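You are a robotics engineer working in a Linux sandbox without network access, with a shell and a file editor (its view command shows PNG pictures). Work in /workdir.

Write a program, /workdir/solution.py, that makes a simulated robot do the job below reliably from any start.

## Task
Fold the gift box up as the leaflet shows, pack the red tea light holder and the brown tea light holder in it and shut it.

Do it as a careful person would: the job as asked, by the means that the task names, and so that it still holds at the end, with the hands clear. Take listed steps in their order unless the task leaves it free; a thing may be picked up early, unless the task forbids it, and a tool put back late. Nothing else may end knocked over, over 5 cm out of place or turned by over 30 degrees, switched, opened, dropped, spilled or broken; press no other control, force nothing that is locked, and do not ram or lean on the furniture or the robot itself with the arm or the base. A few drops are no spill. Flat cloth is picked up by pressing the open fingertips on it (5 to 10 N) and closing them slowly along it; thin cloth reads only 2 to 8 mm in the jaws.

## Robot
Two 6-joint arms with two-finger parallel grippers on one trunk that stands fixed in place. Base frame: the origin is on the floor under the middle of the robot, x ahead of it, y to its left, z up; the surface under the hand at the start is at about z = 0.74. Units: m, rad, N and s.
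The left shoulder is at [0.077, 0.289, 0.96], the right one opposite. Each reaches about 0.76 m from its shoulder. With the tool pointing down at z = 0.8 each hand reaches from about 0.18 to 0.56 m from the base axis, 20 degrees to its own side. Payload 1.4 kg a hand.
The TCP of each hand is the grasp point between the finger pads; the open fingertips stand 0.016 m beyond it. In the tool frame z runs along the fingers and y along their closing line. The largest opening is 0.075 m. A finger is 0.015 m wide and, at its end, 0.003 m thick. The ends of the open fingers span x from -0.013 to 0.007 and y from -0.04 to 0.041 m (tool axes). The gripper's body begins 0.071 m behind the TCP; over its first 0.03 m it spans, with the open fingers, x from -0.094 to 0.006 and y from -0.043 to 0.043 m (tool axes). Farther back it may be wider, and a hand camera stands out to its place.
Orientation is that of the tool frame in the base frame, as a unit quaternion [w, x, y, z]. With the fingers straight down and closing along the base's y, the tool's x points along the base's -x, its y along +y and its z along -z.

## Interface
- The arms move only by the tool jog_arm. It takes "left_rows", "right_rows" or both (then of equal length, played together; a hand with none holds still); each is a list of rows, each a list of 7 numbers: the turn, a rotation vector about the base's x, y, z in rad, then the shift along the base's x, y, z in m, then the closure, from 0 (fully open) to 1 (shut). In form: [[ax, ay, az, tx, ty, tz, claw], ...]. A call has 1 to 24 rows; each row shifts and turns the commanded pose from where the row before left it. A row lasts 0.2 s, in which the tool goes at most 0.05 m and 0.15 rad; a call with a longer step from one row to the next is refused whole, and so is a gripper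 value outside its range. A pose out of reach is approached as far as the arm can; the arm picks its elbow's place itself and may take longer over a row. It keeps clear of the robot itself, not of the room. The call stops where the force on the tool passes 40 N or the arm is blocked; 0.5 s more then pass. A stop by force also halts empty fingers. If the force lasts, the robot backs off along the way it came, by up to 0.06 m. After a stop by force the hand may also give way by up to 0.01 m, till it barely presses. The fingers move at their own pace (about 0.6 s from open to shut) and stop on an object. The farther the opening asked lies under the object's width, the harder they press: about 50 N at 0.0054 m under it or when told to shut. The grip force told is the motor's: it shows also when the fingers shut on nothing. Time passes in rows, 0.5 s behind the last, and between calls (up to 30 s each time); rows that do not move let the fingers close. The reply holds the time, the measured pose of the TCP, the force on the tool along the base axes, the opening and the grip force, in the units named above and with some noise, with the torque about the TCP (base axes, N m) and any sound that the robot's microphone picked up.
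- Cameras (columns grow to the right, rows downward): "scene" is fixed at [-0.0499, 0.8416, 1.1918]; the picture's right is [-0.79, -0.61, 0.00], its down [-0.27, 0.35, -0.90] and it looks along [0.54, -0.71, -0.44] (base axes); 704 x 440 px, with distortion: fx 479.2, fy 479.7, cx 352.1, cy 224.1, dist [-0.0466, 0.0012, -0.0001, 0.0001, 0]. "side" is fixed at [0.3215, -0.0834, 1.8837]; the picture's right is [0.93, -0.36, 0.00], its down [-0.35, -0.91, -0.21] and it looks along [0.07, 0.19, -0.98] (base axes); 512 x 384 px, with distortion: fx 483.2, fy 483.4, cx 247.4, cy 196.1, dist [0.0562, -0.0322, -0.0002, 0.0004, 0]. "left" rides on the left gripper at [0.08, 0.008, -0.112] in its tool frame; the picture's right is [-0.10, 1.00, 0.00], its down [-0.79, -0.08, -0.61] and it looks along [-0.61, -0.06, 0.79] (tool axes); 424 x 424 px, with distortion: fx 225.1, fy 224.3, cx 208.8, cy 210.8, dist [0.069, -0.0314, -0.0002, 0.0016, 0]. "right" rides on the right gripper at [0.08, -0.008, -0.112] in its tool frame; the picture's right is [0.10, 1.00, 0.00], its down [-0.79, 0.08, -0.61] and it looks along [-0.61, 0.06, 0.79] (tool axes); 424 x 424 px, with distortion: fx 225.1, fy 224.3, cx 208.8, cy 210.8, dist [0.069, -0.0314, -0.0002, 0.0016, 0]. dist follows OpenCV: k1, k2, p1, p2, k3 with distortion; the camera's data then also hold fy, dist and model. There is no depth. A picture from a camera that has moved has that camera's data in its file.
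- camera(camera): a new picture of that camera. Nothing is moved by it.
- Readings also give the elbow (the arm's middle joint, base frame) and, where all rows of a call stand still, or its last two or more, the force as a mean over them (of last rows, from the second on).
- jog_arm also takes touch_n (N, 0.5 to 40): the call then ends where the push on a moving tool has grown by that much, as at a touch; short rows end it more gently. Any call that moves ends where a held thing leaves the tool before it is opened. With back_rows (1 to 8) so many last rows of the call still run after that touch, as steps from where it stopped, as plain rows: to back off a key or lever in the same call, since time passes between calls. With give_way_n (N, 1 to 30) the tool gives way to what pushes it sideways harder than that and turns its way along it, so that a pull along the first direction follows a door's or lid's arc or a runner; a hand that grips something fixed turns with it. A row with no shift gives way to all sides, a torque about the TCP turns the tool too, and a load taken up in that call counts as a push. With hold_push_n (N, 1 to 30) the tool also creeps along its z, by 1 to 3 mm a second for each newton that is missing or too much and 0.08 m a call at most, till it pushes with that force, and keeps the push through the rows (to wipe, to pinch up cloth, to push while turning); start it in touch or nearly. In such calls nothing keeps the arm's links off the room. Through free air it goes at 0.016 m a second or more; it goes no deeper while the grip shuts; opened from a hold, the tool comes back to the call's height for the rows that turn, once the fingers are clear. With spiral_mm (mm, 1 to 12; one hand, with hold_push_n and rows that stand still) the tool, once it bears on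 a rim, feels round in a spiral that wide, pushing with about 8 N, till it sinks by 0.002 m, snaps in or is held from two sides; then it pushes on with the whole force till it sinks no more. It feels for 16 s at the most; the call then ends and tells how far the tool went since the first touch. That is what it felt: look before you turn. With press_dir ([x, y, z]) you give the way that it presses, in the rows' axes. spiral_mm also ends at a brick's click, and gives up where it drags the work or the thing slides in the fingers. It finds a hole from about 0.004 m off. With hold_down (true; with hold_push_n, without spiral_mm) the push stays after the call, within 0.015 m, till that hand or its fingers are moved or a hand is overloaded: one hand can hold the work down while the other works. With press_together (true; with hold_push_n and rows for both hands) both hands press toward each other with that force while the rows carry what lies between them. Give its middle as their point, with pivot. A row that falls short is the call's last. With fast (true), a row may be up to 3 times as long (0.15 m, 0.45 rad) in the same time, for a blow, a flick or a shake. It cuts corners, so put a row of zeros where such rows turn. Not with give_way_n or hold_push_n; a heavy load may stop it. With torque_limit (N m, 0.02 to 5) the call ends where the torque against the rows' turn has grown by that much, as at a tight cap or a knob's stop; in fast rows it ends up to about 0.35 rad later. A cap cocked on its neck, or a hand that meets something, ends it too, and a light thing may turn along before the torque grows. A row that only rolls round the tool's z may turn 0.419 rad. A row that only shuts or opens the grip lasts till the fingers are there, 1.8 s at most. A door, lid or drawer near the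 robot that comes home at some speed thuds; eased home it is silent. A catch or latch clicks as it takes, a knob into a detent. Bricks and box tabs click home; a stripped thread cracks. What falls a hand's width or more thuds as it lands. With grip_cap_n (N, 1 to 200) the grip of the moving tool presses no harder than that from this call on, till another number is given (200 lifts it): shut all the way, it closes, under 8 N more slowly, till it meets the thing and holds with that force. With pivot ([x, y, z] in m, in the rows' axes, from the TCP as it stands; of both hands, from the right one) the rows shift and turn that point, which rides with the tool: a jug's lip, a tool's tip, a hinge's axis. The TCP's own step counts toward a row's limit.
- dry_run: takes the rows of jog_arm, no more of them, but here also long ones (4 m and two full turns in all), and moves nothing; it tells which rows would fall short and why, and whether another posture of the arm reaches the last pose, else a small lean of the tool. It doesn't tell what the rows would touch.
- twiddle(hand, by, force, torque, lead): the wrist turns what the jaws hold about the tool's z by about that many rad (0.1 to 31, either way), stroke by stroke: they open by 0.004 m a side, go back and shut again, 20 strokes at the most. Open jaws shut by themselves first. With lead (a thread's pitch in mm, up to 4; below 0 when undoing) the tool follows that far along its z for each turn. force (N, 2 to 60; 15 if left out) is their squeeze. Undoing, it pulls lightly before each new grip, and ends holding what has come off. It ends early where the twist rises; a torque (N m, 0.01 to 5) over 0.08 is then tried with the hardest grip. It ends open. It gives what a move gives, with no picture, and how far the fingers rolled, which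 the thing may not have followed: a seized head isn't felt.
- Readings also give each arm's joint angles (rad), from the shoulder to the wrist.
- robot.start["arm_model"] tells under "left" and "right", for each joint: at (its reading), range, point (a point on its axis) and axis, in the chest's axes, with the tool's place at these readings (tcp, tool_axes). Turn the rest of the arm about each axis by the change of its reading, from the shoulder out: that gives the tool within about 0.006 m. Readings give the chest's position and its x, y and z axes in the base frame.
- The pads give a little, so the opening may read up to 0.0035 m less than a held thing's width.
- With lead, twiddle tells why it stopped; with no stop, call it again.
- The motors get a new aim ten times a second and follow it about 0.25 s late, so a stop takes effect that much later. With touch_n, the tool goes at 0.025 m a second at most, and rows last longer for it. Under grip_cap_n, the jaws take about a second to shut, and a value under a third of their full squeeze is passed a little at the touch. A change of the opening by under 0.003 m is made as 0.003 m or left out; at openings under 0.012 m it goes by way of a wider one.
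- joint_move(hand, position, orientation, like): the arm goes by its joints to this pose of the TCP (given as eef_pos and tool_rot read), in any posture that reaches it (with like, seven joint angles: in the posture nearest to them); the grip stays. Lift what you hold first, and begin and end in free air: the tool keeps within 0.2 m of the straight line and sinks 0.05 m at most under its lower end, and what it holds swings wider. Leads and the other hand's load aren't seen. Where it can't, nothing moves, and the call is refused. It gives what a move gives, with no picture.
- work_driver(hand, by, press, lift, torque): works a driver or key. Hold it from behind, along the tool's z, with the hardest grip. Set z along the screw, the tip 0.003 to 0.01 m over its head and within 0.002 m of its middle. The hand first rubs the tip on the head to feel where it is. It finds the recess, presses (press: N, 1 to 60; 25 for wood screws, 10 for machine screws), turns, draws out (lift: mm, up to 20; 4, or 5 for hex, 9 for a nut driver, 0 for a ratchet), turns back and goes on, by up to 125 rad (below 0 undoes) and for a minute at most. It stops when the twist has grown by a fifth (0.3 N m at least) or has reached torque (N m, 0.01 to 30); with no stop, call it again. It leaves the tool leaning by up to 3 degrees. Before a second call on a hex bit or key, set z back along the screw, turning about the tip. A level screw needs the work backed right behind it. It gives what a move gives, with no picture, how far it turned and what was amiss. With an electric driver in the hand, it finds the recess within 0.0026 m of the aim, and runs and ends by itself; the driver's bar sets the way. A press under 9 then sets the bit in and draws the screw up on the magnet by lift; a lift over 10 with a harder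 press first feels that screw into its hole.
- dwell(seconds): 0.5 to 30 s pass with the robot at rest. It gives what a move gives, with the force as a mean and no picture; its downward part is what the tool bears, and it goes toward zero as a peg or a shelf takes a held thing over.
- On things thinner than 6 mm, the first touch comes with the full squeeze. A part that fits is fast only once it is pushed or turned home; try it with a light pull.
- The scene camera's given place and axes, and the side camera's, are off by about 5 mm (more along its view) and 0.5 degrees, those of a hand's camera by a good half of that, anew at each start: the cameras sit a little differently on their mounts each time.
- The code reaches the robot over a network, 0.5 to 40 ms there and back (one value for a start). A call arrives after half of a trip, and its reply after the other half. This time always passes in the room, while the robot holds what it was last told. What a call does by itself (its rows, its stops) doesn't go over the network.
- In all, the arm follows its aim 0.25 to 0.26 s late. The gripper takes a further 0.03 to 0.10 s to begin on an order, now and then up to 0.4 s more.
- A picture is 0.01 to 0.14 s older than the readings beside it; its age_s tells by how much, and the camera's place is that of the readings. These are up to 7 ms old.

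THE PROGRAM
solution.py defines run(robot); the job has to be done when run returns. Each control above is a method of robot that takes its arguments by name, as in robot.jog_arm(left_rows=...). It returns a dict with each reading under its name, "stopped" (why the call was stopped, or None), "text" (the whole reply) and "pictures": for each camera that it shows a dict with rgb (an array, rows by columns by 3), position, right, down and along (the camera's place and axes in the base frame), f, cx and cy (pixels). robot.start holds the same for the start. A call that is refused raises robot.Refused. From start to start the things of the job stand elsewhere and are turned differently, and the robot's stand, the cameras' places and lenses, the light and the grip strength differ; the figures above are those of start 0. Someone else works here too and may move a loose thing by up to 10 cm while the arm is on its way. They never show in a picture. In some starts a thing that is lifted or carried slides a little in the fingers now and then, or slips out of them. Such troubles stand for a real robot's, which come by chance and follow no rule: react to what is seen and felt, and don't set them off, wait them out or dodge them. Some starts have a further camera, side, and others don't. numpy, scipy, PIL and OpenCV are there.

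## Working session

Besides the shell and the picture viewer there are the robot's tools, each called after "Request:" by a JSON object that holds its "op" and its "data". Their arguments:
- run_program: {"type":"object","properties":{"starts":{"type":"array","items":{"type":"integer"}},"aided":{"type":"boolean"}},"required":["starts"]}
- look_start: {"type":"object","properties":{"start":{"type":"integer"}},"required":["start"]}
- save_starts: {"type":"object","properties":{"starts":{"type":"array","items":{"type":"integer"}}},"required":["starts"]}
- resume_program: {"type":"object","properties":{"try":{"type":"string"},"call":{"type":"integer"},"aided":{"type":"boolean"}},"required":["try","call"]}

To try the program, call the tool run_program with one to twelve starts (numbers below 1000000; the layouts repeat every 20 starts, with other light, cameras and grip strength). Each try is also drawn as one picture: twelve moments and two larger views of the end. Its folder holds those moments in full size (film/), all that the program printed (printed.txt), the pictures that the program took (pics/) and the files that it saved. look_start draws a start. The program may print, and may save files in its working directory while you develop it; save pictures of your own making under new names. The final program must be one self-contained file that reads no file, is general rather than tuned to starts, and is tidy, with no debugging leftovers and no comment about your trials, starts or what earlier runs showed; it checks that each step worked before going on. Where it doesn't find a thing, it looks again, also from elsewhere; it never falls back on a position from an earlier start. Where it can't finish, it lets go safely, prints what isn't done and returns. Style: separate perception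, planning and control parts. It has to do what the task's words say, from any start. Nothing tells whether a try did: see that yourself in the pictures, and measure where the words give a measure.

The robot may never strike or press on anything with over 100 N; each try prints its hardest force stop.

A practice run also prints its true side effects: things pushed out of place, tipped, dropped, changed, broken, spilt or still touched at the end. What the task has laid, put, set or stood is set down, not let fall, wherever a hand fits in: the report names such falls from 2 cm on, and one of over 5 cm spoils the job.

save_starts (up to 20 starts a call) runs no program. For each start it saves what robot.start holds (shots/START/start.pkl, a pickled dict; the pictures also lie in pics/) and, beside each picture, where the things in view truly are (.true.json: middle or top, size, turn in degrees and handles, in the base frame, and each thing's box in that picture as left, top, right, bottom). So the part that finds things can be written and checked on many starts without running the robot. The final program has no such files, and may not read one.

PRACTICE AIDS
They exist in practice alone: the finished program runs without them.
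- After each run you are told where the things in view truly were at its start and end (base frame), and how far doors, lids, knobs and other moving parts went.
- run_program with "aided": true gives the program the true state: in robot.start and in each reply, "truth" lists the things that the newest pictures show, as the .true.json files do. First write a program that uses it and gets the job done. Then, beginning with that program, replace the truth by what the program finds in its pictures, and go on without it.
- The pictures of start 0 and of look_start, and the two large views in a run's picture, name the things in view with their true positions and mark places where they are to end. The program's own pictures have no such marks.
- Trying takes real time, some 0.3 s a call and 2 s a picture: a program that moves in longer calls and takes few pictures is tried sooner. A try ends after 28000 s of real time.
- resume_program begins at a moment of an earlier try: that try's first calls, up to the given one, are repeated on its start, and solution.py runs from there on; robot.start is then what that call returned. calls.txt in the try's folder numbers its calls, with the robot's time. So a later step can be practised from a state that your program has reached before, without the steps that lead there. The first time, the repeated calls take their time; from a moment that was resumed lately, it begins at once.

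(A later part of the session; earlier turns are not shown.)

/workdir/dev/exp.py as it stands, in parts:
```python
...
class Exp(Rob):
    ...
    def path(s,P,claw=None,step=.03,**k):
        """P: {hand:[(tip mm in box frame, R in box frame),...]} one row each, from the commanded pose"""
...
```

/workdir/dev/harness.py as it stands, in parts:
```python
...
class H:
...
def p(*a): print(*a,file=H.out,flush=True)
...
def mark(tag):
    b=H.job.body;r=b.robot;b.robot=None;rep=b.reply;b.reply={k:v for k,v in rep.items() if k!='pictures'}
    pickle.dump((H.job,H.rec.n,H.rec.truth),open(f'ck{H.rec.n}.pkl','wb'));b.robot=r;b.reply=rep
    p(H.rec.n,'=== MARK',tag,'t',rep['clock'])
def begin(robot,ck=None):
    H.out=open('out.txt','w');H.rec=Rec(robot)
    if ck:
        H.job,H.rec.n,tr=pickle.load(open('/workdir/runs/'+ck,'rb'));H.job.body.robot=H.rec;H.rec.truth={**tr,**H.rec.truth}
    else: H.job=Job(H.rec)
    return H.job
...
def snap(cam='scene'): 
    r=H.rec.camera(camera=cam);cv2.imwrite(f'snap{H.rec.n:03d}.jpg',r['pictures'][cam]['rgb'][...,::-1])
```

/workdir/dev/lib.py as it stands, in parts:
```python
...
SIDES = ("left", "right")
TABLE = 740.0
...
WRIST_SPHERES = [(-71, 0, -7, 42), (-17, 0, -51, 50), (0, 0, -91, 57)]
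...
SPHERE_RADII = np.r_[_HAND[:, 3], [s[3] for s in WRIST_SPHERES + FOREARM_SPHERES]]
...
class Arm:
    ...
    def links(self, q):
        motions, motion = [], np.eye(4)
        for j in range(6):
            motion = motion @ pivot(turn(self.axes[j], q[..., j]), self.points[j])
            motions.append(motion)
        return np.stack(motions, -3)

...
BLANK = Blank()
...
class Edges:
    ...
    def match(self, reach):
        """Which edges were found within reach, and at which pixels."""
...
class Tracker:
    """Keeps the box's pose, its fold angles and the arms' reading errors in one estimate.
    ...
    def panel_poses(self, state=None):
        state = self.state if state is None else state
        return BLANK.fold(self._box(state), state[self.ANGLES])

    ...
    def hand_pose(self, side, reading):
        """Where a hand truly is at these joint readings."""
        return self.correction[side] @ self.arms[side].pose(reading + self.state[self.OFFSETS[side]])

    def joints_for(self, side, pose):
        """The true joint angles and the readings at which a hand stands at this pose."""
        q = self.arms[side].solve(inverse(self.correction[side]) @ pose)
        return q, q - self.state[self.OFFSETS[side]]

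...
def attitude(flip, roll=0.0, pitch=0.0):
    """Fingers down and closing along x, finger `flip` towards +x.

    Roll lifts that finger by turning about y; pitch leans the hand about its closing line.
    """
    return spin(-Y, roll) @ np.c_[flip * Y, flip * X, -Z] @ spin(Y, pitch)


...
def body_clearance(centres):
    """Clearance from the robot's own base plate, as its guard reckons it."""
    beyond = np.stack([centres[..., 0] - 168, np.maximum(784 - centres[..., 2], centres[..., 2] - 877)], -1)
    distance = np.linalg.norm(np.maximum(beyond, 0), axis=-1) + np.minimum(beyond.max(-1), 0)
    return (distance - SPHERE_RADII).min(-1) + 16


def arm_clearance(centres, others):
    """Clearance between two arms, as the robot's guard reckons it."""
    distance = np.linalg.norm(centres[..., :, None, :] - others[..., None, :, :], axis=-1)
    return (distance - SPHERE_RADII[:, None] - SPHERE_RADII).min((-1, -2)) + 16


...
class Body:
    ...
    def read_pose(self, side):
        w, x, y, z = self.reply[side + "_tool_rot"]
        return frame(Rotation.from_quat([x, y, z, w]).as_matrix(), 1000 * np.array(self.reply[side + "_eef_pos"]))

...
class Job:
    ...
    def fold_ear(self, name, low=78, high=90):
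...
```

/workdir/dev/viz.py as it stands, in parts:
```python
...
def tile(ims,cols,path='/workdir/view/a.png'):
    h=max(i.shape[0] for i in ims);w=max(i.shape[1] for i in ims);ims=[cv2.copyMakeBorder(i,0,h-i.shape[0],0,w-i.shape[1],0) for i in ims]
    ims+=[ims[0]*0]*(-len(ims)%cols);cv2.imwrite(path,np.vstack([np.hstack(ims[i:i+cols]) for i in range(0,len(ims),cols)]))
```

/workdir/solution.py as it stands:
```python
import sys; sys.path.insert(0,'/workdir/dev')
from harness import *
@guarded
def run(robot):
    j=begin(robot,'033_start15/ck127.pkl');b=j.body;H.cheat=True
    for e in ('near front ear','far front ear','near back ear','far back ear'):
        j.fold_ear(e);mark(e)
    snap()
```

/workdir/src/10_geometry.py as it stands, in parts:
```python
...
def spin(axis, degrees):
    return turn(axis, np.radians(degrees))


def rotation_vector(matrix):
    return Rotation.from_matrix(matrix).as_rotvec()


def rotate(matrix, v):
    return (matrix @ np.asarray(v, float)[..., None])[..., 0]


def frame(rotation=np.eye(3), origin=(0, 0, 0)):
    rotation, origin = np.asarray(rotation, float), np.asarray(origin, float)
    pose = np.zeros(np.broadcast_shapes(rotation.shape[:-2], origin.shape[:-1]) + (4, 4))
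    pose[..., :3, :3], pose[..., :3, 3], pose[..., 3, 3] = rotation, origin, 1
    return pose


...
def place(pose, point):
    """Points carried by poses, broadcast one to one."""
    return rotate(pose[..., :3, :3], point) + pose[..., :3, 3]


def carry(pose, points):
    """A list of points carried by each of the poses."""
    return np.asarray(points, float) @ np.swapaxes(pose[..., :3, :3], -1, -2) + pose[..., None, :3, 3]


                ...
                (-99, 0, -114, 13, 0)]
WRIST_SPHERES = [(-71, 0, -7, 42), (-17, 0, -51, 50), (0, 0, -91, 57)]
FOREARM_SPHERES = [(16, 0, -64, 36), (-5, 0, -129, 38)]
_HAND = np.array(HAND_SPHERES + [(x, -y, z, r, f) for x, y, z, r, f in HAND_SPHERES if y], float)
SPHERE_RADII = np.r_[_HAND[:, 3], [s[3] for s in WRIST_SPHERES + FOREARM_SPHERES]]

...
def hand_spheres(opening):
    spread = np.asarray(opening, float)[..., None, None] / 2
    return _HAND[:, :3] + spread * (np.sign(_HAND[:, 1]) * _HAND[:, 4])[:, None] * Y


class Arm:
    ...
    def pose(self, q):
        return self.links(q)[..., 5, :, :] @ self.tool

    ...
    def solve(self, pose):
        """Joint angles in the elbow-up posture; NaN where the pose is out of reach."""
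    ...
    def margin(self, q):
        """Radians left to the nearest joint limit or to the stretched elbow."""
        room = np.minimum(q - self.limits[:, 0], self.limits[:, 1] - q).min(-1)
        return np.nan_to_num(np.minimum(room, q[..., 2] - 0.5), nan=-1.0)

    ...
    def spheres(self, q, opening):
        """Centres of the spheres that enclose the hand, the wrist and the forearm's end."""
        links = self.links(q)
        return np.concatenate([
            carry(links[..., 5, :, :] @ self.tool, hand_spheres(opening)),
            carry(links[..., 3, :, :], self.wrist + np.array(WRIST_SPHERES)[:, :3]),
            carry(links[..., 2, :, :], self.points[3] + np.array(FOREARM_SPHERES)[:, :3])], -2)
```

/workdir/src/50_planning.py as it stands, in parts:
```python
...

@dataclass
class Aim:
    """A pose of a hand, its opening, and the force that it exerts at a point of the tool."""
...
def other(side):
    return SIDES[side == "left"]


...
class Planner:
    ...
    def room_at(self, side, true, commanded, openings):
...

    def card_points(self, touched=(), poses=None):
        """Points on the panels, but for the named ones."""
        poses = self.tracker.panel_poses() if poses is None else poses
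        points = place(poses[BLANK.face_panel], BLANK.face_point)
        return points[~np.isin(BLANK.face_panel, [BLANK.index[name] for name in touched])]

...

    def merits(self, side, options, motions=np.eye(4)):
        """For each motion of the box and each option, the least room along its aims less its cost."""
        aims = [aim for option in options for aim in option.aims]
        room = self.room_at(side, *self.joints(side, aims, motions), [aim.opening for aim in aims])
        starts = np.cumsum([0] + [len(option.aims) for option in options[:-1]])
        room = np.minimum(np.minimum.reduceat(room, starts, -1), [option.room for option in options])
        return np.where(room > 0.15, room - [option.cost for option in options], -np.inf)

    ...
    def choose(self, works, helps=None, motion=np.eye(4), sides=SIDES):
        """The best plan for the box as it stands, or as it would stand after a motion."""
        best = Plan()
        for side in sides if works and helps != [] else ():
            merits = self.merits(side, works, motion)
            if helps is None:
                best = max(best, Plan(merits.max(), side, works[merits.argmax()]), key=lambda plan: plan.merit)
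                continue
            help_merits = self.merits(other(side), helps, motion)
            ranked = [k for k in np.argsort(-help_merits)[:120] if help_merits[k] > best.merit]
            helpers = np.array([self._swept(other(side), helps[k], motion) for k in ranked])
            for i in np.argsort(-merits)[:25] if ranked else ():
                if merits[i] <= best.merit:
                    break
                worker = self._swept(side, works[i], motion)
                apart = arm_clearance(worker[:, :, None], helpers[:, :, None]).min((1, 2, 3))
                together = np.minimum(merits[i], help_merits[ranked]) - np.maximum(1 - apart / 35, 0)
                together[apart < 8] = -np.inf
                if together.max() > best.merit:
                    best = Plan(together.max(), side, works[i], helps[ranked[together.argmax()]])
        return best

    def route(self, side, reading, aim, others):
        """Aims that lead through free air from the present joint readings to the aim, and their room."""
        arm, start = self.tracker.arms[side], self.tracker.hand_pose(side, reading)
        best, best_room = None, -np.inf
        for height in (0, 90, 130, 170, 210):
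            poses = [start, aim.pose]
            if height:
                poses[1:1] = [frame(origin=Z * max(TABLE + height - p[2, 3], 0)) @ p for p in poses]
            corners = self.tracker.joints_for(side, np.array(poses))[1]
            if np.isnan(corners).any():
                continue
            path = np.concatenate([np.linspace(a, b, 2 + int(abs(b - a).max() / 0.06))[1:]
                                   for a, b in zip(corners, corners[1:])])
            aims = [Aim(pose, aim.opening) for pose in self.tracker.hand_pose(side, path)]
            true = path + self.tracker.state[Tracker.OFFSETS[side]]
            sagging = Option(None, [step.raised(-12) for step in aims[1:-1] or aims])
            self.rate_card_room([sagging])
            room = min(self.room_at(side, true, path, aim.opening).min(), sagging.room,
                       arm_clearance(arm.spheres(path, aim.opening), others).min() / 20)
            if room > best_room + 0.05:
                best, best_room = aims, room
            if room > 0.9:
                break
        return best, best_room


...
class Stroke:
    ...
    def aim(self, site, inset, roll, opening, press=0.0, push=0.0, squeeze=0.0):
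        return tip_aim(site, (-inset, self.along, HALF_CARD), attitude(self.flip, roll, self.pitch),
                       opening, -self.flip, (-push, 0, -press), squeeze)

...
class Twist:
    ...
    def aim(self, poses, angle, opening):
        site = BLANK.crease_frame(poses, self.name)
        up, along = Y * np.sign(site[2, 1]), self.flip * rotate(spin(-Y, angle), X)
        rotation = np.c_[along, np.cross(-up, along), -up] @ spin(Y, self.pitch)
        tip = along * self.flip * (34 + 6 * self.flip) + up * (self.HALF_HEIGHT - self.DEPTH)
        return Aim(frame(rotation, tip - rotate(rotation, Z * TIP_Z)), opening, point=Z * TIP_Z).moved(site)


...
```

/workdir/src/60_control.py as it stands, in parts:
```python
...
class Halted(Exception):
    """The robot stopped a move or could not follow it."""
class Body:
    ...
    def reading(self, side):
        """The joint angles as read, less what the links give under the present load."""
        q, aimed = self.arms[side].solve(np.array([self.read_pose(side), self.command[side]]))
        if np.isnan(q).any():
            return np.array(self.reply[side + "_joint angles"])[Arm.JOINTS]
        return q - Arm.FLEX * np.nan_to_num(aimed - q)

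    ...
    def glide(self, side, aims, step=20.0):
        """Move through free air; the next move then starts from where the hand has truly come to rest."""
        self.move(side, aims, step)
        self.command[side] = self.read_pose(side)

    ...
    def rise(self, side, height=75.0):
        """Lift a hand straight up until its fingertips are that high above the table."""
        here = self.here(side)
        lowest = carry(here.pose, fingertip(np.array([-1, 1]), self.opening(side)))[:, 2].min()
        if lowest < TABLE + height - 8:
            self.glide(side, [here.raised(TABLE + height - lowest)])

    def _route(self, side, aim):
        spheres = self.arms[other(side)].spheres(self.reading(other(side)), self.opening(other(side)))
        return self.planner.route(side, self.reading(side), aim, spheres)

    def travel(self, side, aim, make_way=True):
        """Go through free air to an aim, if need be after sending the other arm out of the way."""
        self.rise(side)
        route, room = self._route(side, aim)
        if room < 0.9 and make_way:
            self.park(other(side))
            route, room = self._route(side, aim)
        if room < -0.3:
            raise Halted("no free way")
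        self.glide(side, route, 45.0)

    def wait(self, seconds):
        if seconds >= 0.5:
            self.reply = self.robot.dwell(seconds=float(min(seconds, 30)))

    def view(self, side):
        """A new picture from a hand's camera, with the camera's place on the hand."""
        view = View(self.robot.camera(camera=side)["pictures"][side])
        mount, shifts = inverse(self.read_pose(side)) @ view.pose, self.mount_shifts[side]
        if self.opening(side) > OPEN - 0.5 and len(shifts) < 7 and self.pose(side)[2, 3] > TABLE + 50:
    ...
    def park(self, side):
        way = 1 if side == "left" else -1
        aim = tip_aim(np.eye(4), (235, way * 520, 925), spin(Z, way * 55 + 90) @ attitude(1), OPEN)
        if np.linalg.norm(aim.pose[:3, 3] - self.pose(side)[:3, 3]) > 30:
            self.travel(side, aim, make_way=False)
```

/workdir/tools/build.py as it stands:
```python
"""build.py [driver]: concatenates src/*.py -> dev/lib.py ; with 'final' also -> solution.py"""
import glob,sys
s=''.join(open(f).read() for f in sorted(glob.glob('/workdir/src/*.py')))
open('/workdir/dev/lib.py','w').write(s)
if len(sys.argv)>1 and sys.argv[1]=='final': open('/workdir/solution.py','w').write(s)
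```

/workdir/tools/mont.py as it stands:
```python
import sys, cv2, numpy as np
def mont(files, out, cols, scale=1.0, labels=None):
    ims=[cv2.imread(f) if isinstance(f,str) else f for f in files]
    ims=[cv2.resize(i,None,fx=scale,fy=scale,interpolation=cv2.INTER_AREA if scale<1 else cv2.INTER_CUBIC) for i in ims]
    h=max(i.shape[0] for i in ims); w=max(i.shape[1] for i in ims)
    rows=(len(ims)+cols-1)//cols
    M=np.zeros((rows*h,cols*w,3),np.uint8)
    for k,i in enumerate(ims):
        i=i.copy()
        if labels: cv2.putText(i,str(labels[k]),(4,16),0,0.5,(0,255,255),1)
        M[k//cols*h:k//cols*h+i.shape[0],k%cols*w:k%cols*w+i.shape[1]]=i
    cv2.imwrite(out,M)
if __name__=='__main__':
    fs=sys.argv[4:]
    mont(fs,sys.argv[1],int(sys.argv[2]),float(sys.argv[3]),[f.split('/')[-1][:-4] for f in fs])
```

```bash
cd /workdir; python3 - <<'E'
s=open('src/50_planning.py').read()
a=s.index('    def card_points');b=s.index('    def merits')
s=s[:a]+'''    def card(self, touched=(), poses=None):
        """A search tree of points on the raised panels, but for the named ones."""
        poses = self.tracker.panel_poses() if poses is None else poses
        points = place(poses[BLANK.face_panel], BLANK.face_point)
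        kept = ~np.isin(BLANK.face_panel, [BLANK.index[name] for name in touched]) & (points[:, 2] > TABLE + 8)
        return cKDTree(np.r_[points[kept], np.zeros((1, 3))])

    @staticmethod
    def card_room(card, poses, openings):
        """Room between the hand and the table or the card."""
        centres = carry(poses, hand_spheres(openings))
        radii = SPHERE_RADII[:centres.shape[-2]]
        room = np.minimum((centres[..., 2] - radii - TABLE)[..., radii > 10].min(-1),
                          (card.query(centres, distance_upper_bound=60)[0] - radii).min(-1))
        return (room + 2) / 8

    def rate_card_room(self, options, touched=(), poses=None):
        """Limit the options' room to what the card leaves, and drop those that are left with none."""
        card = self.card(touched, poses)
        for option in options:
            option.room = min(option.room, self.card_room(card, np.array([aim.pose for aim in option.aims]),
                                                          [aim.opening for aim in option.aims]).min())
        return [option for option in options if option.room > 0.15]

'''+s[b:]
a=s.index('    def route(');b=s.index('@dataclass\nclass Stroke')
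s=s[:a]+'''    def route(self, side, reading, aim, opening, others):
        """Aims that lead through free air from the present joint readings to the aim, and their room.

        The straight way in joint space is compared with many that pass through two via points.
        """
        arm, card = self.tracker.arms[side], self.card()
        ends = np.array([self.tracker.hand_pose(side, reading), aim.pose])
        goal = self.tracker.joints_for(side, aim.pose)[1]
        chance = np.random.default_rng(0)
        shifts = chance.normal(size=(160, 2, 3)) * (50, 50, 40) * chance.random((160, 1, 1)) * 1.6
        shifts[..., 2] = abs(shifts[..., 2])
        shifts[:5] = np.arange(5)[:, None, None] * 25 * Z
        vias = self.tracker.joints_for(side, frame(origin=shifts) @ ends)[1]
        vias = vias[~np.isnan(vias).any((1, 2))]
        if not len(vias):
            return [], -np.inf
        paths = np.concatenate([np.linspace(reading, vias[:, 0], 5)[1:], np.linspace(vias[:, 0], vias[:, 1], 21)[1:],
                                np.linspace(vias[:, 1], goal, 5)[1:]]).swapaxes(0, 1)
        poses = self.tracker.hand_pose(side, paths)
        spheres = arm.spheres(paths, opening)
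        apart = cKDTree(others).query(spheres, k=6)
        room = np.min([self.room_at(side, paths + self.tracker.state[Tracker.OFFSETS[side]], paths, opening),
                       self.card_room(card, frame(origin=-10 * Z) @ poses, opening),
                       ((apart[0] - np.tile(SPHERE_RADII, 2)[apart[1]]).min(-1) - SPHERE_RADII + 16).min(-1) / 25], 0)
        room = np.minimum(room + np.maximum(1 - room[:, -1:], 0) * (np.arange(28) > 23), 1).min(1)
        best = np.argmax(room - np.linalg.norm(np.diff(poses[..., :3, 3], axis=1), axis=-1).sum(1) / 1000)
        kept = paths[best, [3, *range(5, 24, 2), 27]]
        kept = kept[np.r_[abs(np.diff(kept, axis=0)).max(1) > 1e-3, True]]
        return [Aim(pose, aim.opening) for pose in self.tracker.hand_pose(side, kept)], room[best]


'''+s[b:]
open('src/50_planning.py','w').write(s)
s=open('src/60_control.py').read()
a=s.index('    def _route(');b=s.index('    def wait(')
s=s[:a]+'''    def _route(self, side, aim):
        second, arm = other(side), self.arms[other(side)]
        joints = np.array([self.reading(second), arm.solve(self.command[second])])
        spheres = arm.spheres(np.where(np.isnan(joints), joints[0], joints), self.opening(second))
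        opening = max(aim.opening, self.opening(side))
        return self.planner.route(side, self.reading(side), aim, opening, spheres.reshape(-1, 3))

    def travel(self, side, aim, make_way=True):
        """Go through free air to an aim, if need be after sending the other arm out of the way."""
        for attempt in range(3):
            try:
                self.rise(side)
                route, room = self._route(side, aim)
                if make_way and (room < 0.6 or attempt):
                    self.park(other(side))
                    route, room = self._route(side, aim)
                if room > 0:
                    return self.glide(side, route, 45.0)
            except Halted:
                pass
        raise Halted("no free way")

'''+s[b:]
open('src/60_control.py','w').write(s)
E
python3 tools/build.py
```

```text
(no output)
```

Request:
{"op": "resume_program", "data": {"try": "033_start15", "call": 127, "aided": true}}

```text
start 15: the program ran to its end; ended at 307 s after 10 calls; force stops 0; side effects: gift inner is still touched; picture: runs/035_start15/film.png
truly, at the start (base frame, m): gift box middle [0.368, 0.016, 0.741], turned 3.0 degrees; tea light holder middle [0.296, -0.259, 0.749], turned -158.0 degrees; gift box inside top [0.368, 0.017, 0.743], turned 3.0 degrees; tea light holder middle [0.489, -0.215, 0.749], turned 74.0 degrees; gift box left side middle [0.257, 0.009, 0.741], turned to 0.0 degrees (shut 90.0, open 0.0); gift box inner wall middle [0.377, -0.144, 0.741], turned to 0.0 degrees (shut 90.0, open 0.0); maple band middle [0.325, -0.393, 0.746], turned -90.0 degrees; gift box left back ear middle [0.252, 0.114, 0.741], turned to 0.0 degrees (shut 90.0, open 0.0); mill head middle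 [0.435, -0.393, 0.759], turned -90.0 degrees; gift box wall top middle [0.376, -0.117, 0.741], turned to -0.0 degrees (shut 90.0, open 0.0); gift box left front ear middle [0.264, -0.098, 0.741], turned to -0.0 degrees (shut 90.0, open 0.0); gift box back wall middle [0.362, 0.121, 0.741], turned to -0.0 degrees (shut 90.0, open 0.0); gift box front wall middle [0.374, -0.09, 0.741], turned to -0.0 degrees (shut 90.0, open 0.0); gift box left lid wing middle [0.256, 0.219, 0.741], turned to 0.0 degrees (shut 90.0, open 0.0); mill collar middle [0.355, -0.488, 0.748], turned -90.0 degrees; gift box right front ear middle [0.484, -0.085, 0.741], turned to -0.0 degrees (shut 90.0, open 0.0)
truly, at the end (base frame, m): gift box middle [0.362, 0.015, 0.742], turned 2.0 degrees; tea light holder middle [0.296, -0.259, 0.749], turned -158.0 degrees; gift box inside top [0.362, 0.017, 0.743], turned 2.0 degrees; tea light holder middle [0.489, -0.215, 0.749], turned 74.0 degrees; gift box inner wall middle [0.368, -0.145, 0.741], turned to 0.0 degrees (shut 90.0, open 0.0); gift box wall top middle [0.367, -0.118, 0.741], turned to -0.0 degrees (shut 90.0, open 0.0); gift box right front ear middle [0.458, -0.088, 0.765], turned to -7.7 degrees (shut 90.0, open 0.0); gift box front wall middle [0.366, -0.09, 0.742], turned to -0.0 degrees (shut 90.0, open 0.0); gift box left front ear middle [0.276, -0.096, 0.765], turned to -0.2 degrees (shut 90.0, open 0.0); gift box left side middle [0.272, 0.012, 0.765], turned to 81.8 degrees (shut 90.0, open 0.0); gift box right side middle [0.45, 0.019, 0.766], turned to 85.1 degrees (shut 90.0, open 0.0); gift box left back ear middle [0.268, 0.117, 0.765], turned to -0.2 degrees (shut 90.0, open 0.0); gift box back wall middle [0.358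, 0.121, 0.742], turned to 0.1 degrees (shut 90.0, open 0.0); gift box right back ear middle [0.45, 0.124, 0.765], turned to -7.6 degrees (shut 90.0, open 0.0); mill head middle [0.435, -0.393, 0.759], turned -90.0 degrees; maple band middle [0.325, -0.393, 0.746], turned -90.0 degrees
truly, parts that move: gift box left side turns from 90 (shut) to 0 (open) degrees: 0 at the start, 0 to 81.8 on the way, 81.8 at the end; gift box inner wall turns from 90 (shut) to 0 (open) degrees: 0 at the start, 0 to 0 on the way, 0 at the end; gift box left back ear turns from 90 (shut) to 0 (open) degrees: 0 at the start, -0.2 to 0 on the way, -0.2 at the end; gift box wall top turns from 90 (shut) to 0 (open) degrees: -0 at the start, -0 to -0 on the way, -0 at the end; gift box left front ear turns from 90 (shut) to 0 (open) degrees: -0 at the start, -0.2 to -0 on the way, -0.2 at the end; gift box back wall turns from 90 (shut) to 0 (open) degrees: -0 at the start, -0 to 0.1 on the way, 0.1 at the end; gift box front wall turns from 90 (shut) to 0 (open) degrees: -0 at the start, -0 to 0.1 on the way, -0 at the end; gift box left lid wing turns from 90 (shut) to 0 (open) degrees: 0 at the start, 0 to 0 on the way, 0 at the end
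```

```bash
cd /workdir; tools/r | grep -v "look"
```

```text
/workdir/runs/035_start15
127 near front ear left 0.8 Twist(name='near front ear', flip=-1, pitch=0, limit=140.71884152352033) [  50.1 -162.     2. ] | l [75.8  1.9 43.7] F[0 0 0] w75 | L82 RF-8 RB-8 R85
135 HALT row 8 (row 8: the arm would meet the other arm; short by 0.021 m and 0.035 rad) | l [-30.2 -76.  109.7] F[0 0 0] w36 | L82 RF-8 RB-8 R85 [(135, 'left hand out of reach, approached as far as the arm can', 'row 8 (row 8: th
136 HALT row 1 (row 1: the arm would meet the other arm; short by 0.021 m and 0.0 rad) | l [-30.1 -75.9 109.1] F[0 0 0] w30 | L82 RF-8 RB-8 R85 [(136, 'left hand out of reach, approached as far as the arm can', 'row 1 (row 1: the 
137 HALT row 1 (row 1: the arm would meet the other arm; short by 0.022 m and 0.0 rad) | l [-30.9 -76.8 109.3] F[0 0 0] w30 | L82 RF-8 RB-8 R85 [(137, 'left hand out of reach, approached as far as the arm can', 'row 1 (row 1: the 
Traceback (most recent call last):
  File "/workdir/dev/harness.py", line 66, in run
    try: f(robot)
         ~^^^^^^^
  File "solution.py", line 7, in run
    j.fold_ear(e);mark(e)
    ~~~~~~~~~~^^^
  File "/workdir/dev/lib.py", line 1245, in fold_ear
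    body.travel(side, plan.work.aims[0], make_way=False)
    ~~~~~~~~~~~^^^^^^^^^^^^^^^^^^^^^^^^^^^^^^^^^^^^^^^^^
  File "/workdir/dev/lib.py", line 1105, in travel
    raise Halted("no free way")
lib.Halted: no free way

wall 12 clock 307.0 n 137
```

```bash
cd /workdir; cat dev/coll.py dev/collfit.py | cut -c1-220; ls runs/035_start15/film; tail -3 runs/035_start15/calls.txt | cut -c1-300; python3 tools/mont.py view/a.png 2 1 runs/035_start15/film/$(ls runs/035_start15/film | tail -2 | head -1) runs/035_start15/film/$(ls runs/035_start15/film | tail -1)
```

```text
from base import *
SPH=np.array([[6,6,0,9,17,1,1],[6,1,13,-5,9,1,1],[6,5,4,-35,18,1,1],[6,-36,15,-30,15,1,1],[6,7,25,-54,13,1,1],[6,-45,26,-57,14,1,1],[6,-93,22,-61,16,1,1],[6,-3,46,-92,12,1,0],[6,-91,43,-84,13,1,0],[6,-46,34,-111,14,1,0],
def spheres(K,M,claw):
    q=K.ik(M)
    if q is None: return None
    F=K.frames(q);W0=np.array([K.P[5][0],K.P[4][1],K.P[4][2]]);fr={6:M,4:F[3]@T(p=W0),3:F[2]@T(p=K.P[3])};out=[]
    for l,x,y,z,r,m,f in SPH:
        for sg in((1,-1) if m else(1,)): out.append(np.r_[ap(fr[l],np.array([x,sg*(y+f*37.5*(1-claw)),z])/1000)*1000,r])
    return np.array(out)
def body_clear(S):
    e=np.stack([S[:,0]-168.2,np.maximum(783.6-S[:,2],S[:,2]-876.8)],-1)
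    return (np.linalg.norm(np.maximum(e,0),axis=1)+np.minimum(e.max(1),0)-S[:,3]).min()+16.4
def arm_clear(A,B): return (np.linalg.norm(A[:,None,:3]-B[:,:3],axis=2)-A[:,None,3]-B[:,3]).min()+16.4
from base import *
from scipy.optimize import least_squares
D=pickle.load(open('coll.pkl','rb'));st=pickle.load(open('/workdir/shots/0/start.pkl','rb'));KL,KR=Kin(st,'left'),Kin(st,'right')
from collections import Counter;print(Counter((d[0],d[1]) for d in D))
# link, x,y,z,r (mm), mirrored y?, moves with finger?
S0=[(6,0,1,10,6,1,1),(6,-5,3,-10,12,1,1),(6,-8,8,-35,16,1,1),(6,-30,8,-38,16,1,1),(6,-5,12,-58,16,1,1),(6,-45,12,-58,16,1,1),(6,-80,12,-62,14,1,1),
 (6,-10,28,-85,18,1,0),(6,-78,28,-85,18,1,0),(6,-44,28,-85,20,1,0),(6,-44,0,-120,33,0,0),(6,-44,0,-165,35,0,0),(6,85,0,-115,20,0,0),(6,30,0,-125,10,0,0),(6,-85,0,-105,15,0,0),
 (4,-45,0,0,35,0,0),(4,-40,0,-35,35,0,0),(4,0,0,-74,38,0,0),(3,0,0,-60,35,0,0),(3,0,0,-120,35,0,0)]
S0=np.array(S0,float)
def frames(K,M):
    q=K.ik(M);F=K.frames(q);W0=np.array([K.P[5][0],K.P[4][1],K.P[4][2]])
    return {6:M,4:F[3]@T(p=W0),3:F[2]@T(p=K.P[3])}
ok=[d for d in D if KL.margin(d[2])>0];D=ok
FL=np.array([[frames(KL,d[2])[int(l)] for l in S0[:,0]] for d in D]);FR=np.array([[frames(KR,d[4])[int(l)] for l in S0[:,0]] for d in D])
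wl=np.array([37.5*(1-d[1]) for d in D]);wr=np.array([d[5]*500 for d in D]);body=np.array(['body' in d[0] for d in D])
def cen(F,X,w):
    out=[]
    for sg in(1,-1):
        P=np.repeat(X[None,:,:3],len(F),0).copy();P[...,1]=sg*(P[...,1]*S0[:,5]+w[:,None]*S0[:,6])
        out.append(np.einsum('nsij,nsj->nsi',F[...,:3,:3],P)+F[...,:3,3]*1000)
    return np.concatenate(out,1),np.r_[X[:,3],X[:,3]]
def dist(x):
    X=S0[:,1:5]+x[4:].reshape(-1,4);a,r=cen(FL,X,wl);b,_=cen(FR[~body],X,wr[~body]);d=np.zeros(len(D))
    dd=np.linalg.norm(a[~body][:,:,None]-b[:,None],axis=3)-r[:,None]-r;d[~body]=dd.reshape(len(dd),-1).min(1)-x[0]
    p=a[body];e=np.stack([p[...,0]-x[1],np.maximum(x[2]-p[...,2],p[...,2]-x[3])],-1);d[body]=(np.linalg.norm(np.maximum(e,0),axis=2)+np.minimum(e.max(2),0)-r).min(1)-x[0]
    return d
x0=np.r_[5,125,810,870,np.zeros(4*len(S0))]
o=least_squares(lambda x:np.r_[dist(x),x[4:]*.25,(x[:4]-x0[:4])*.05],x0,loss='soft_l1',f_scale=2,max_nfev=40);d=dist(o.x)
print(o.x[:4],d[body].std(),d[~body].std(),np.percentile(d,[1,5,50,95,99]));S=S0.copy();S[:,1:5]+=o.x[4:].reshape(-1,4);print(S.round(0).astype(int).tolist())
00_292s.png
01_292s.png
02_292s.png
03_292s.png
04_292s.png
05_292s.png
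06_307s.png
07_307s.png
08_307s.png
09_307s.png
10_307s.png
11_307s.png
135 305.2 s jog_arm
136 306.1 s jog_arm
137 307.0 s jog_arm
```

View /workdir/runs/035_start15/film.png

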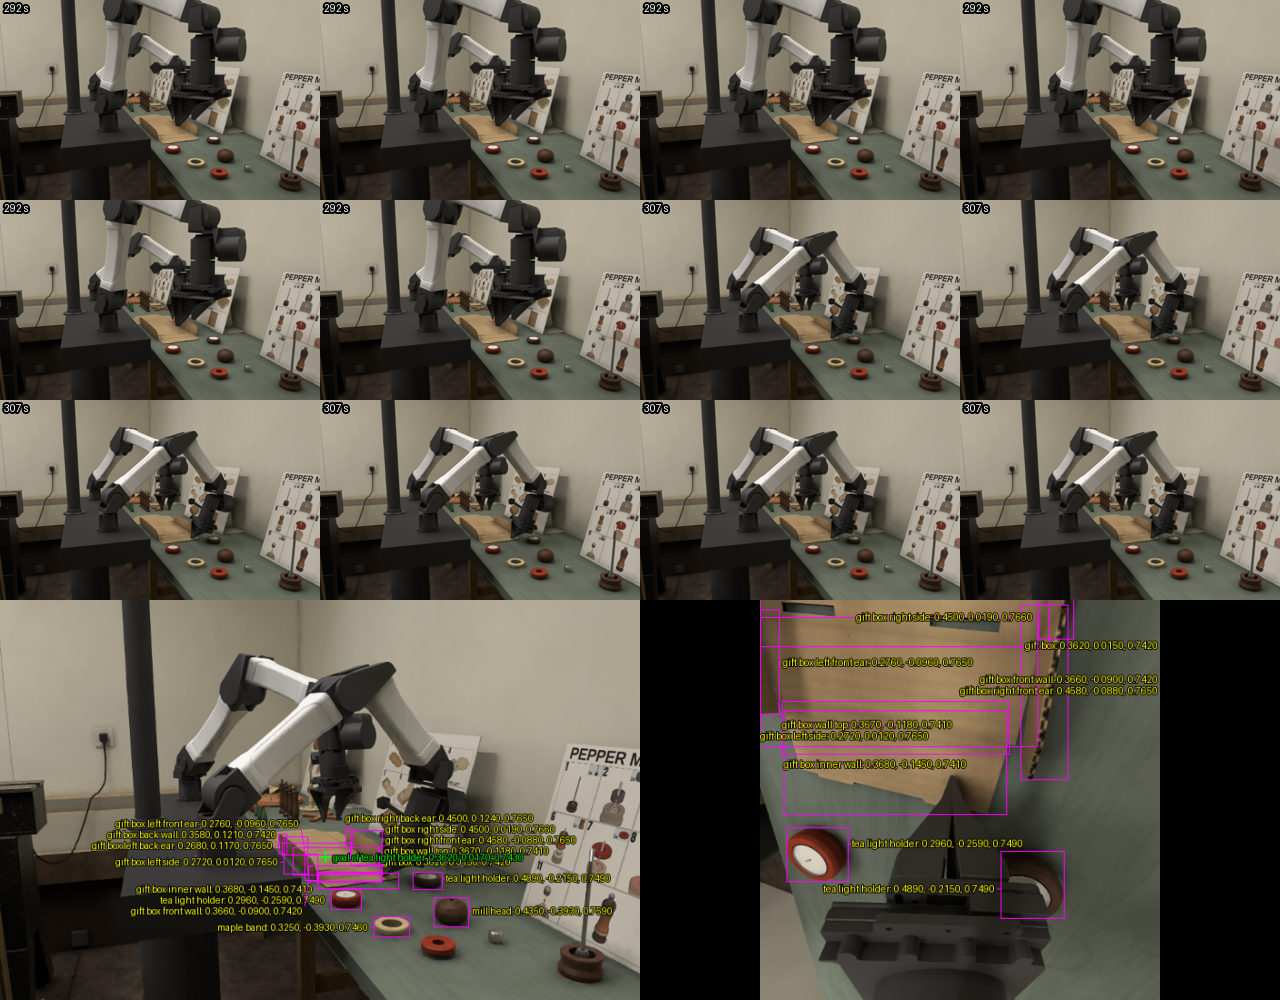

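```bash
cd /workdir; cat > solution.py <<'E'
import sys; sys.path.insert(0,'/workdir/dev')
from harness import *
import re
@guarded
def run(robot):
    j=begin(robot);b=j.body;rng=np.random.default_rng(1);D=[]
    p(b.arms['left'].points,b.arms['left'].wrist,b.arms['left'].tool)
    def row(A,B,c): return [*rotation_vector(B[:3,:3]@A[:3,:3].T),*(B[:3,3]-A[:3,3])/1000,c]
    def rnd(s,c):
        while 1:
            M=frame(spin(rotate(spin(Z,rng.uniform(0,360)),X),rng.uniform(0,40))@spin(Z,rng.uniform(0,360))@attitude(1),c+rng.normal(size=3)*(15,15,5))
            q=b.arms[s].solve(M)
            if b.arms[s].margin(q)>.15 and body_clearance(b.arms[s].spheres(q,75.))>10: return M,q
            rnd.n+=1
            if rnd.n>300: return None,None
    t0=time.time()
    while len(D)<260 and time.time()-t0<200:
        s=SIDES[len(D)%2];o=other(s);rnd.n=0
        c=np.array([rng.uniform(260,460),rng.uniform(-170,170),rng.uniform(760,830)]);A,qa=rnd(o,c)
        B,qb=rnd(s,c+rng.normal(size=3)*(90,60,0)+(0,0,rng.uniform(0,80)))
        if A is None or B is None: continue
        q0=qb.copy();q0[0]+=.75*(1 if s=='left' else -1)*b.arms[s].axes[0,2]
        qs=np.linspace(q0,qb,22);P=b.arms[s].pose(qs);w=rng.choice([0,1.])
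        home=b.read_pose(s);mid=b.arms[s].pose((q0+b.arms[s].solve(home))/2)
        rs=[row(home,mid,w),row(mid,P[0],w)]+[row(x,y,w) for x,y in zip(P,P[1:])]
        ho=b.read_pose(o);mo=b.arms[o].pose((qa+b.arms[o].solve(ho))/2)
        ro=[row(ho,mo,1),row(mo,A,1)]+[[0,0,0,0,0,0,1]]*21
        try: r=robot.dry_run(**{s+'_rows':np.array(rs).tolist(),o+'_rows':np.array(ro,float).tolist()})
        except robot.Refused as e: p('ref',str(e)[:80]);continue
        D.append((s,qs,qa,w,r['text']))
    for d in D[:5]: p(d[4][:400])
    pickle.dump((D,b.arms),open('D.pkl','wb'))
E
```

```text
(no output)
```

Request:
{"op": "run_program", "data": {"starts": [15], "aided": true}}

```text
start 15: the program ran to its end; ended at 14 s after 260 calls; force stops 0; side effects: none; picture: runs/036_start15/film.png
truly, at the start (base frame, m): gift box middle [0.368, 0.016, 0.741], turned 3.0 degrees; tea light holder middle [0.296, -0.259, 0.749], turned -158.0 degrees; gift box inside top [0.368, 0.017, 0.743], turned 3.0 degrees; tea light holder middle [0.489, -0.215, 0.749], turned 74.0 degrees; gift box left side middle [0.257, 0.009, 0.741], turned to 0.0 degrees (shut 90.0, open 0.0); gift box inner wall middle [0.377, -0.144, 0.741], turned to 0.0 degrees (shut 90.0, open 0.0); maple band middle [0.325, -0.393, 0.746], turned -90.0 degrees; gift box left back ear middle [0.252, 0.114, 0.741], turned to 0.0 degrees (shut 90.0, open 0.0); mill head middle [0.435, -0.393, 0.759], turned -90.0 degrees; gift box wall top middle [0.376, -0.117, 0.741], turned to -0.0 degrees (shut 90.0, open 0.0); gift box left front ear middle [0.264, -0.098, 0.741], turned to -0.0 degrees (shut 90.0, open 0.0); gift box back wall middle [0.362, 0.121, 0.741], turned to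 -0.0 degrees (shut 90.0, open 0.0); gift box front wall middle [0.374, -0.09, 0.741], turned to -0.0 degrees (shut 90.0, open 0.0); gift box left lid wing middle [0.256, 0.219, 0.741], turned to 0.0 degrees (shut 90.0, open 0.0); mill collar middle [0.355, -0.488, 0.748], turned -90.0 degrees; gift box right front ear middle [0.484, -0.085, 0.741], turned to -0.0 degrees (shut 90.0, open 0.0)
truly, at the end (base frame, m): gift box middle [0.368, 0.016, 0.741], turned 3.0 degrees; tea light holder middle [0.296, -0.259, 0.749], turned -158.0 degrees; gift box inside top [0.368, 0.017, 0.743], turned 3.0 degrees; tea light holder middle [0.489, -0.215, 0.749], turned 74.0 degrees; gift box left side middle [0.257, 0.009, 0.741], turned to 0.0 degrees (shut 90.0, open 0.0); gift box inner wall middle [0.377, -0.144, 0.741], turned to 0.0 degrees (shut 90.0, open 0.0); maple band middle [0.325, -0.393, 0.746], turned -90.0 degrees; gift box left back ear middle [0.252, 0.114, 0.741], turned to 0.0 degrees (shut 90.0, open 0.0); mill head middle [0.435, -0.393, 0.759], turned -90.0 degrees; gift box wall top middle [0.376, -0.117, 0.741], turned to -0.0 degrees (shut 90.0, open 0.0); gift box left front ear middle [0.264, -0.098, 0.741], turned to -0.0 degrees (shut 90.0, open 0.0); gift box back wall middle [0.362, 0.121, 0.741], turned to -0.0 degrees (shut 90.0, open 0.0); gift box front wall middle [0.374, -0.09, 0.741], turned to -0.0 degrees (shut 90.0, open 0.0); gift box left lid wing middle [0.256, 0.219, 0.741], turned to 0.0 degrees (shut 90.0, open 0.0); mill collar middle [0.355, -0.488, 0.748], turned -90.0 degrees; gift box right front ear middle [0.484, -0.085, 0.741], turned to -0.0 degrees (shut 90.0, open 0.0)
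truly, parts that move: gift box left side turns from 90 (shut) to 0 (open) degrees: 0 at the start, 0 to 0 on the way, 0 at the end; gift box inner wall turns from 90 (shut) to 0 (open) degrees: 0 at the start, 0 to 0 on the way, 0 at the end; gift box left back ear turns from 90 (shut) to 0 (open) degrees: 0 at the start, 0 to 0 on the way, 0 at the end; gift box wall top turns from 90 (shut) to 0 (open) degrees: -0 at the start, -0 to -0 on the way, -0 at the end; gift box left front ear turns from 90 (shut) to 0 (open) degrees: -0 at the start, -0 to -0 on the way, -0 at the end; gift box back wall turns from 90 (shut) to 0 (open) degrees: -0 at the start, -0 to -0 on the way, -0 at the end; gift box front wall turns from 90 (shut) to 0 (open) degrees: -0 at the start, -0 to -0 on the way, -0 at the end; gift box left lid wing turns from 90 (shut) to 0 (open) degrees: 0 at the start, 0 to 0 on the way, 0 at the end
```

```bash
cd /workdir; tail -32 runs/036*/out.txt | cut -c1-420
```

```text
[[  59.9  300.   919.2]
 [  79.9  300.   960.1]
 [  79.9  299.9 1224.1]
 [  19.9  300.  1469.1]
 [ -19.5  300.  1543.1]
 [  19.9  264.7 1543.1]] [  19.9  300.  1543.1] [[   1.     0.    -0.    63.9]
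 [  -0.     0.    -1.   133.7]
 [  -0.     1.     0.  1543.1]
 [   0.     0.     0.     1. ]]
left hand would fall short: row 20, 21, 22, 23 (row 20: the arm would meet the other arm; short by 0.006 m and 0.017 rad; another posture of the arm reaches the last pose)
right hand would fall short: row 16, 17, 18, 19, 20, 21, 22, 23 (row 16: the arm would meet the other arm; short by 0.018 m and 0.035 rad; no clear posture reaches the last pose from here)
left hand would fall short: row 23 (row 23: the arm would meet the other arm; short by 0.007 m and 0.017 rad; another posture of the arm reaches the last pose)
right hand would fall short: row 11, 12, 13, 14, 15, 16, 17, 18, 19, 20, 21, 22, 23 (row 11: the arm would meet the other arm; short by 0.013 m and 0.035 rad; no clear posture reaches the last pose from here; it does with the tool turned by [0.244, 0.087, 0.0] rad about the base axes)
every row is in reach
wall 69 clock 0.0 n 0
```

```bash
cd /workdir; cat > dev/armfit.py <<'E'
from lib import *
import pickle,re,glob
from scipy.optimize import least_squares
D,arms=pickle.load(open(glob.glob('/workdir/runs/036*/D.pkl')[0],'rb'))
S=[]
for s,qs,qa,w,t in D:
    m=re.match(s+r' hand would fall short: row (\d+).*?\(row \d+: the arm would meet the other arm; short by ([\d.]+) m',t)
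    if m and int(m[1])>2 and other(s)+' hand' not in t:
        k=int(m[1])-2;step=np.linalg.norm(arms[s].pose(qs[k])[:3,3]-arms[s].pose(qs[k-1])[:3,3]);f=np.clip(1000*float(m[2])/step,0,1)
        S.append((s,qs[k]+(qs[k-1]-qs[k])*f,qa,w))
print(len(S))
A=arms['left']
def cen(arm,q,w,X):
    L=arm.links(q);P=arm.points
    return np.concatenate([carry(L[5]@arm.tool,hand_spheres(w)),carry(L[3],arm.wrist+np.array(WRIST_SPHERES)[:,:3]),carry(L[2],P[3]+X[:5,:3]),carry(L[1],P[2]+X[5:,:3])])
X0=np.array([(16,0,-64,36),(-5,0,-129,38),(0,0,-180,40),(10,0,-230,45),(60,0,-245,45),(0,0,-60,42),(0,0,-120,42),(0,0,-180,42)],float)
def dist(x,arg=False):
    X=X0+x.reshape(-1,4);r=np.r_[SPHERE_RADII[:-2],X[:,3]];out=[]
    for s,q,qa,w in S:
        a,b=cen(arms[s],q,75*(1-w),X),cen(arms[other(s)],qa,0.,X);d=np.linalg.norm(a[:,None]-b,axis=2)-r[:,None]-r+16
        out.append(np.unravel_index(d.argmin(),d.shape) if arg else d.min())
    return np.array(out)
old=np.array([arm_clearance(arms[s].spheres(q,75*(1-w)),arms[other(s)].spheres(qa,0.)) for s,q,qa,w in S]);print('old',np.percentile(old,[0,5,25,50,75,90,95,100]).round())
x=np.zeros(X0.size);print('init',np.percentile(dist(x),[0,5,25,50,75,90,95,100]).round())
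o=least_squares(lambda x:np.r_[dist(x),x*.3],x,loss='soft_l1',f_scale=3,max_nfev=6);d=dist(o.x)
print('fit',np.percentile(d,[0,5,25,50,75,90,95,100]).round());print((X0+o.x.reshape(-1,4)).round().astype(int).tolist())
a=dist(o.x,True);print(len(SPHERE_RADII)-2,[(round(d[i]),*map(int,a[i])) for i in np.argsort(-d)[:10]])
E
cd dev; python3 armfit.py
```

```text
193
old [-19.  -9.  -4.   0.   6.  12.  16. 111.]
init [-19.  -9.  -4.   0.   6.  12.  16.  32.]
fit [-14.  -8.  -3.   0.   5.  11.  15.  32.]
[[12, 2, -63, 29], [-7, 4, -128, 43], [2, 4, -179, 45], [10, 0, -230, 45], [60, 0, -245, 45], [1, 3, -59, 46], [0, 0, -120, 42], [0, 0, -180, 42]]
30 [(32, 24, 27), (27, 25, 27), (23, 24, 27), (22, 8, 27), (22, 24, 27), (21, 25, 27), (19, 25, 27), (17, 7, 13), (16, 25, 27), (15, 19, 24)]
```

```bash
cd /workdir; python3 - <<'E'
s=open('src/10_geometry.py').read()
s=s.replace("WRIST_SPHERES = [(-71, 0, -7, 42),","WRIST_SPHERES = [(-71, 0, -7, 48),")
s=s.replace("FOREARM_SPHERES = [(16, 0, -64, 36), (-5, 0, -129, 38)]","""FOREARM_SPHERES = [(14, 0, -64, 34), (-6, 0, -129, 43), (0, 0, -180, 45), (10, 0, -230, 45), (60, 0, -245, 45)]
UPPER_ARM_SPHERES = [(0, 0, -60, 46), (0, 0, -125, 44)]""")
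s=s.replace("for s in WRIST_SPHERES + FOREARM_SPHERES]]","for s in WRIST_SPHERES + FOREARM_SPHERES + UPPER_ARM_SPHERES]]")
s=s.replace("""self.points[3] + np.array(FOREARM_SPHERES)[:, :3])], -2)""","""self.points[3] + np.array(FOREARM_SPHERES)[:, :3]),
            carry(links[..., 1, :, :], self.points[2] + np.array(UPPER_ARM_SPHERES)[:, :3])], -2)""")
s=s.replace("enclose the hand, the wrist and the forearm's end.","enclose the hand and the arm.")
open('src/10_geometry.py','w').write(s)
s=open('src/50_planning.py').read()
s=s.replace("np.maximum(1 - apart / 35, 0)","np.maximum(1 - apart / 50, 0)").replace("together[apart < 8]","together[apart < 15]")
s=s.replace("- SPHERE_RADII + 16).min(-1) / 25]","- SPHERE_RADII + 8).min(-1) / 25]")
open('src/50_planning.py','w').write(s)
E
python3 tools/build.py; cat > solution.py <<'E'
import sys; sys.path.insert(0,'/workdir/dev')
from harness import *
@guarded
def run(robot):
    j=begin(robot,'033_start15/ck127.pkl');b=j.body;H.cheat=True
    for e in ('near front ear','far front ear','near back ear','far back ear'):
        j.fold_ear(e);mark(e)
    snap()
E
```

```text
(no output)
```

Request:
{"op": "resume_program", "data": {"try": "033_start15", "call": 127, "aided": true}}

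```text
start 15: the program ran to its end; ended at 556 s after 120 calls; force stops 0; side effects: none; picture: runs/037_start15/film.png
truly, at the start (base frame, m): gift box middle [0.368, 0.016, 0.741], turned 3.0 degrees; tea light holder middle [0.296, -0.259, 0.749], turned -158.0 degrees; gift box inside top [0.368, 0.017, 0.743], turned 3.0 degrees; tea light holder middle [0.489, -0.215, 0.749], turned 74.0 degrees; gift box left side middle [0.257, 0.009, 0.741], turned to 0.0 degrees (shut 90.0, open 0.0); gift box inner wall middle [0.377, -0.144, 0.741], turned to 0.0 degrees (shut 90.0, open 0.0); maple band middle [0.325, -0.393, 0.746], turned -90.0 degrees; gift box left back ear middle [0.252, 0.114, 0.741], turned to 0.0 degrees (shut 90.0, open 0.0); mill head middle [0.435, -0.393, 0.759], turned -90.0 degrees; gift box wall top middle [0.376, -0.117, 0.741], turned to -0.0 degrees (shut 90.0, open 0.0); gift box left front ear middle [0.264, -0.098, 0.741], turned to -0.0 degrees (shut 90.0, open 0.0); gift box back wall middle [0.362, 0.121, 0.741], turned to -0.0 degrees (shut 90.0, open 0.0); gift box front wall middle [0.374, -0.09, 0.741], turned to -0.0 degrees (shut 90.0, open 0.0); gift box left lid wing middle [0.256, 0.219, 0.741], turned to 0.0 degrees (shut 90.0, open 0.0); mill collar middle [0.355, -0.488, 0.748], turned -90.0 degrees; gift box right front ear middle [0.484, -0.085, 0.741], turned to -0.0 degrees (shut 90.0, open 0.0)
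truly, at the end (base frame, m): gift box middle [0.361, 0.015, 0.742], turned 2.0 degrees; tea light holder middle [0.296, -0.259, 0.749], turned -158.0 degrees; gift box inside top [0.361, 0.017, 0.743], turned 2.0 degrees; tea light holder middle [0.489, -0.215, 0.749], turned 74.0 degrees; gift box inner wall middle [0.367, -0.145, 0.742], turned to 0.5 degrees (shut 90.0, open 0.0); gift box wall top middle [0.366, -0.118, 0.742], turned to 0.5 degrees (shut 90.0, open 0.0); gift box right back ear middle [0.421, 0.099, 0.769], turned to 83.4 degrees (shut 90.0, open 0.0); gift box front wall middle [0.365, -0.09, 0.742], turned to -1.1 degrees (shut 90.0, open 0.0); gift box left front ear middle [0.301, -0.069, 0.772], turned to 82.9 degrees (shut 90.0, open 0.0); gift box back wall middle [0.357, 0.121, 0.742], turned to 0.2 degrees (shut 90.0, open 0.0); gift box right side middle [0.451, 0.019, 0.766], turned to 82.0 degrees (shut 90.0, open 0.0); gift box left back ear middle [0.292, 0.094, 0.771], turned to 83.0 degrees (shut 90.0, open 0.0); gift box right front ear middle [0.425, -0.064, 0.77], turned to 83.3 degrees (shut 90.0, open 0.0); gift box lid middle [0.353, 0.222, 0.741], turned to 0.1 degrees (shut 90.0, open 0.0); gift box right lid wing middle [0.453, 0.229, 0.742], turned to 0.0 degrees (shut 90.0, open 0.0); gift box left side middle [0.269, 0.012, 0.765], turned to 77.2 degrees (shut 90.0, open 0.0)
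truly, parts that move: gift box left side turns from 90 (shut) to 0 (open) degrees: 0 at the start, 0 to 81.8 on the way, 77.2 at the end; gift box inner wall turns from 90 (shut) to 0 (open) degrees: 0 at the start, 0 to 1.3 on the way, 0.5 at the end; gift box left back ear turns from 90 (shut) to 0 (open) degrees: 0 at the start, -1.1 to 139.3 on the way, 83 at the end; gift box wall top turns from 90 (shut) to 0 (open) degrees: -0 at the start, -0.2 to 0.5 on the way, 0.5 at the end; gift box left front ear turns from 90 (shut) to 0 (open) degrees: -0 at the start, -0.7 to 139.3 on the way, 82.9 at the end; gift box back wall turns from 90 (shut) to 0 (open) degrees: -0 at the start, -0.7 to 0.6 on the way, 0.2 at the end; gift box front wall turns from 90 (shut) to 0 (open) degrees: -0 at the start, -2.3 to 0.2 on the way, -1.1 at the end; gift box left lid wing turns from 90 (shut) to 0 (open) degrees: 0 at the start, 0 to 0.2 on the way, 0.1 at the end
```

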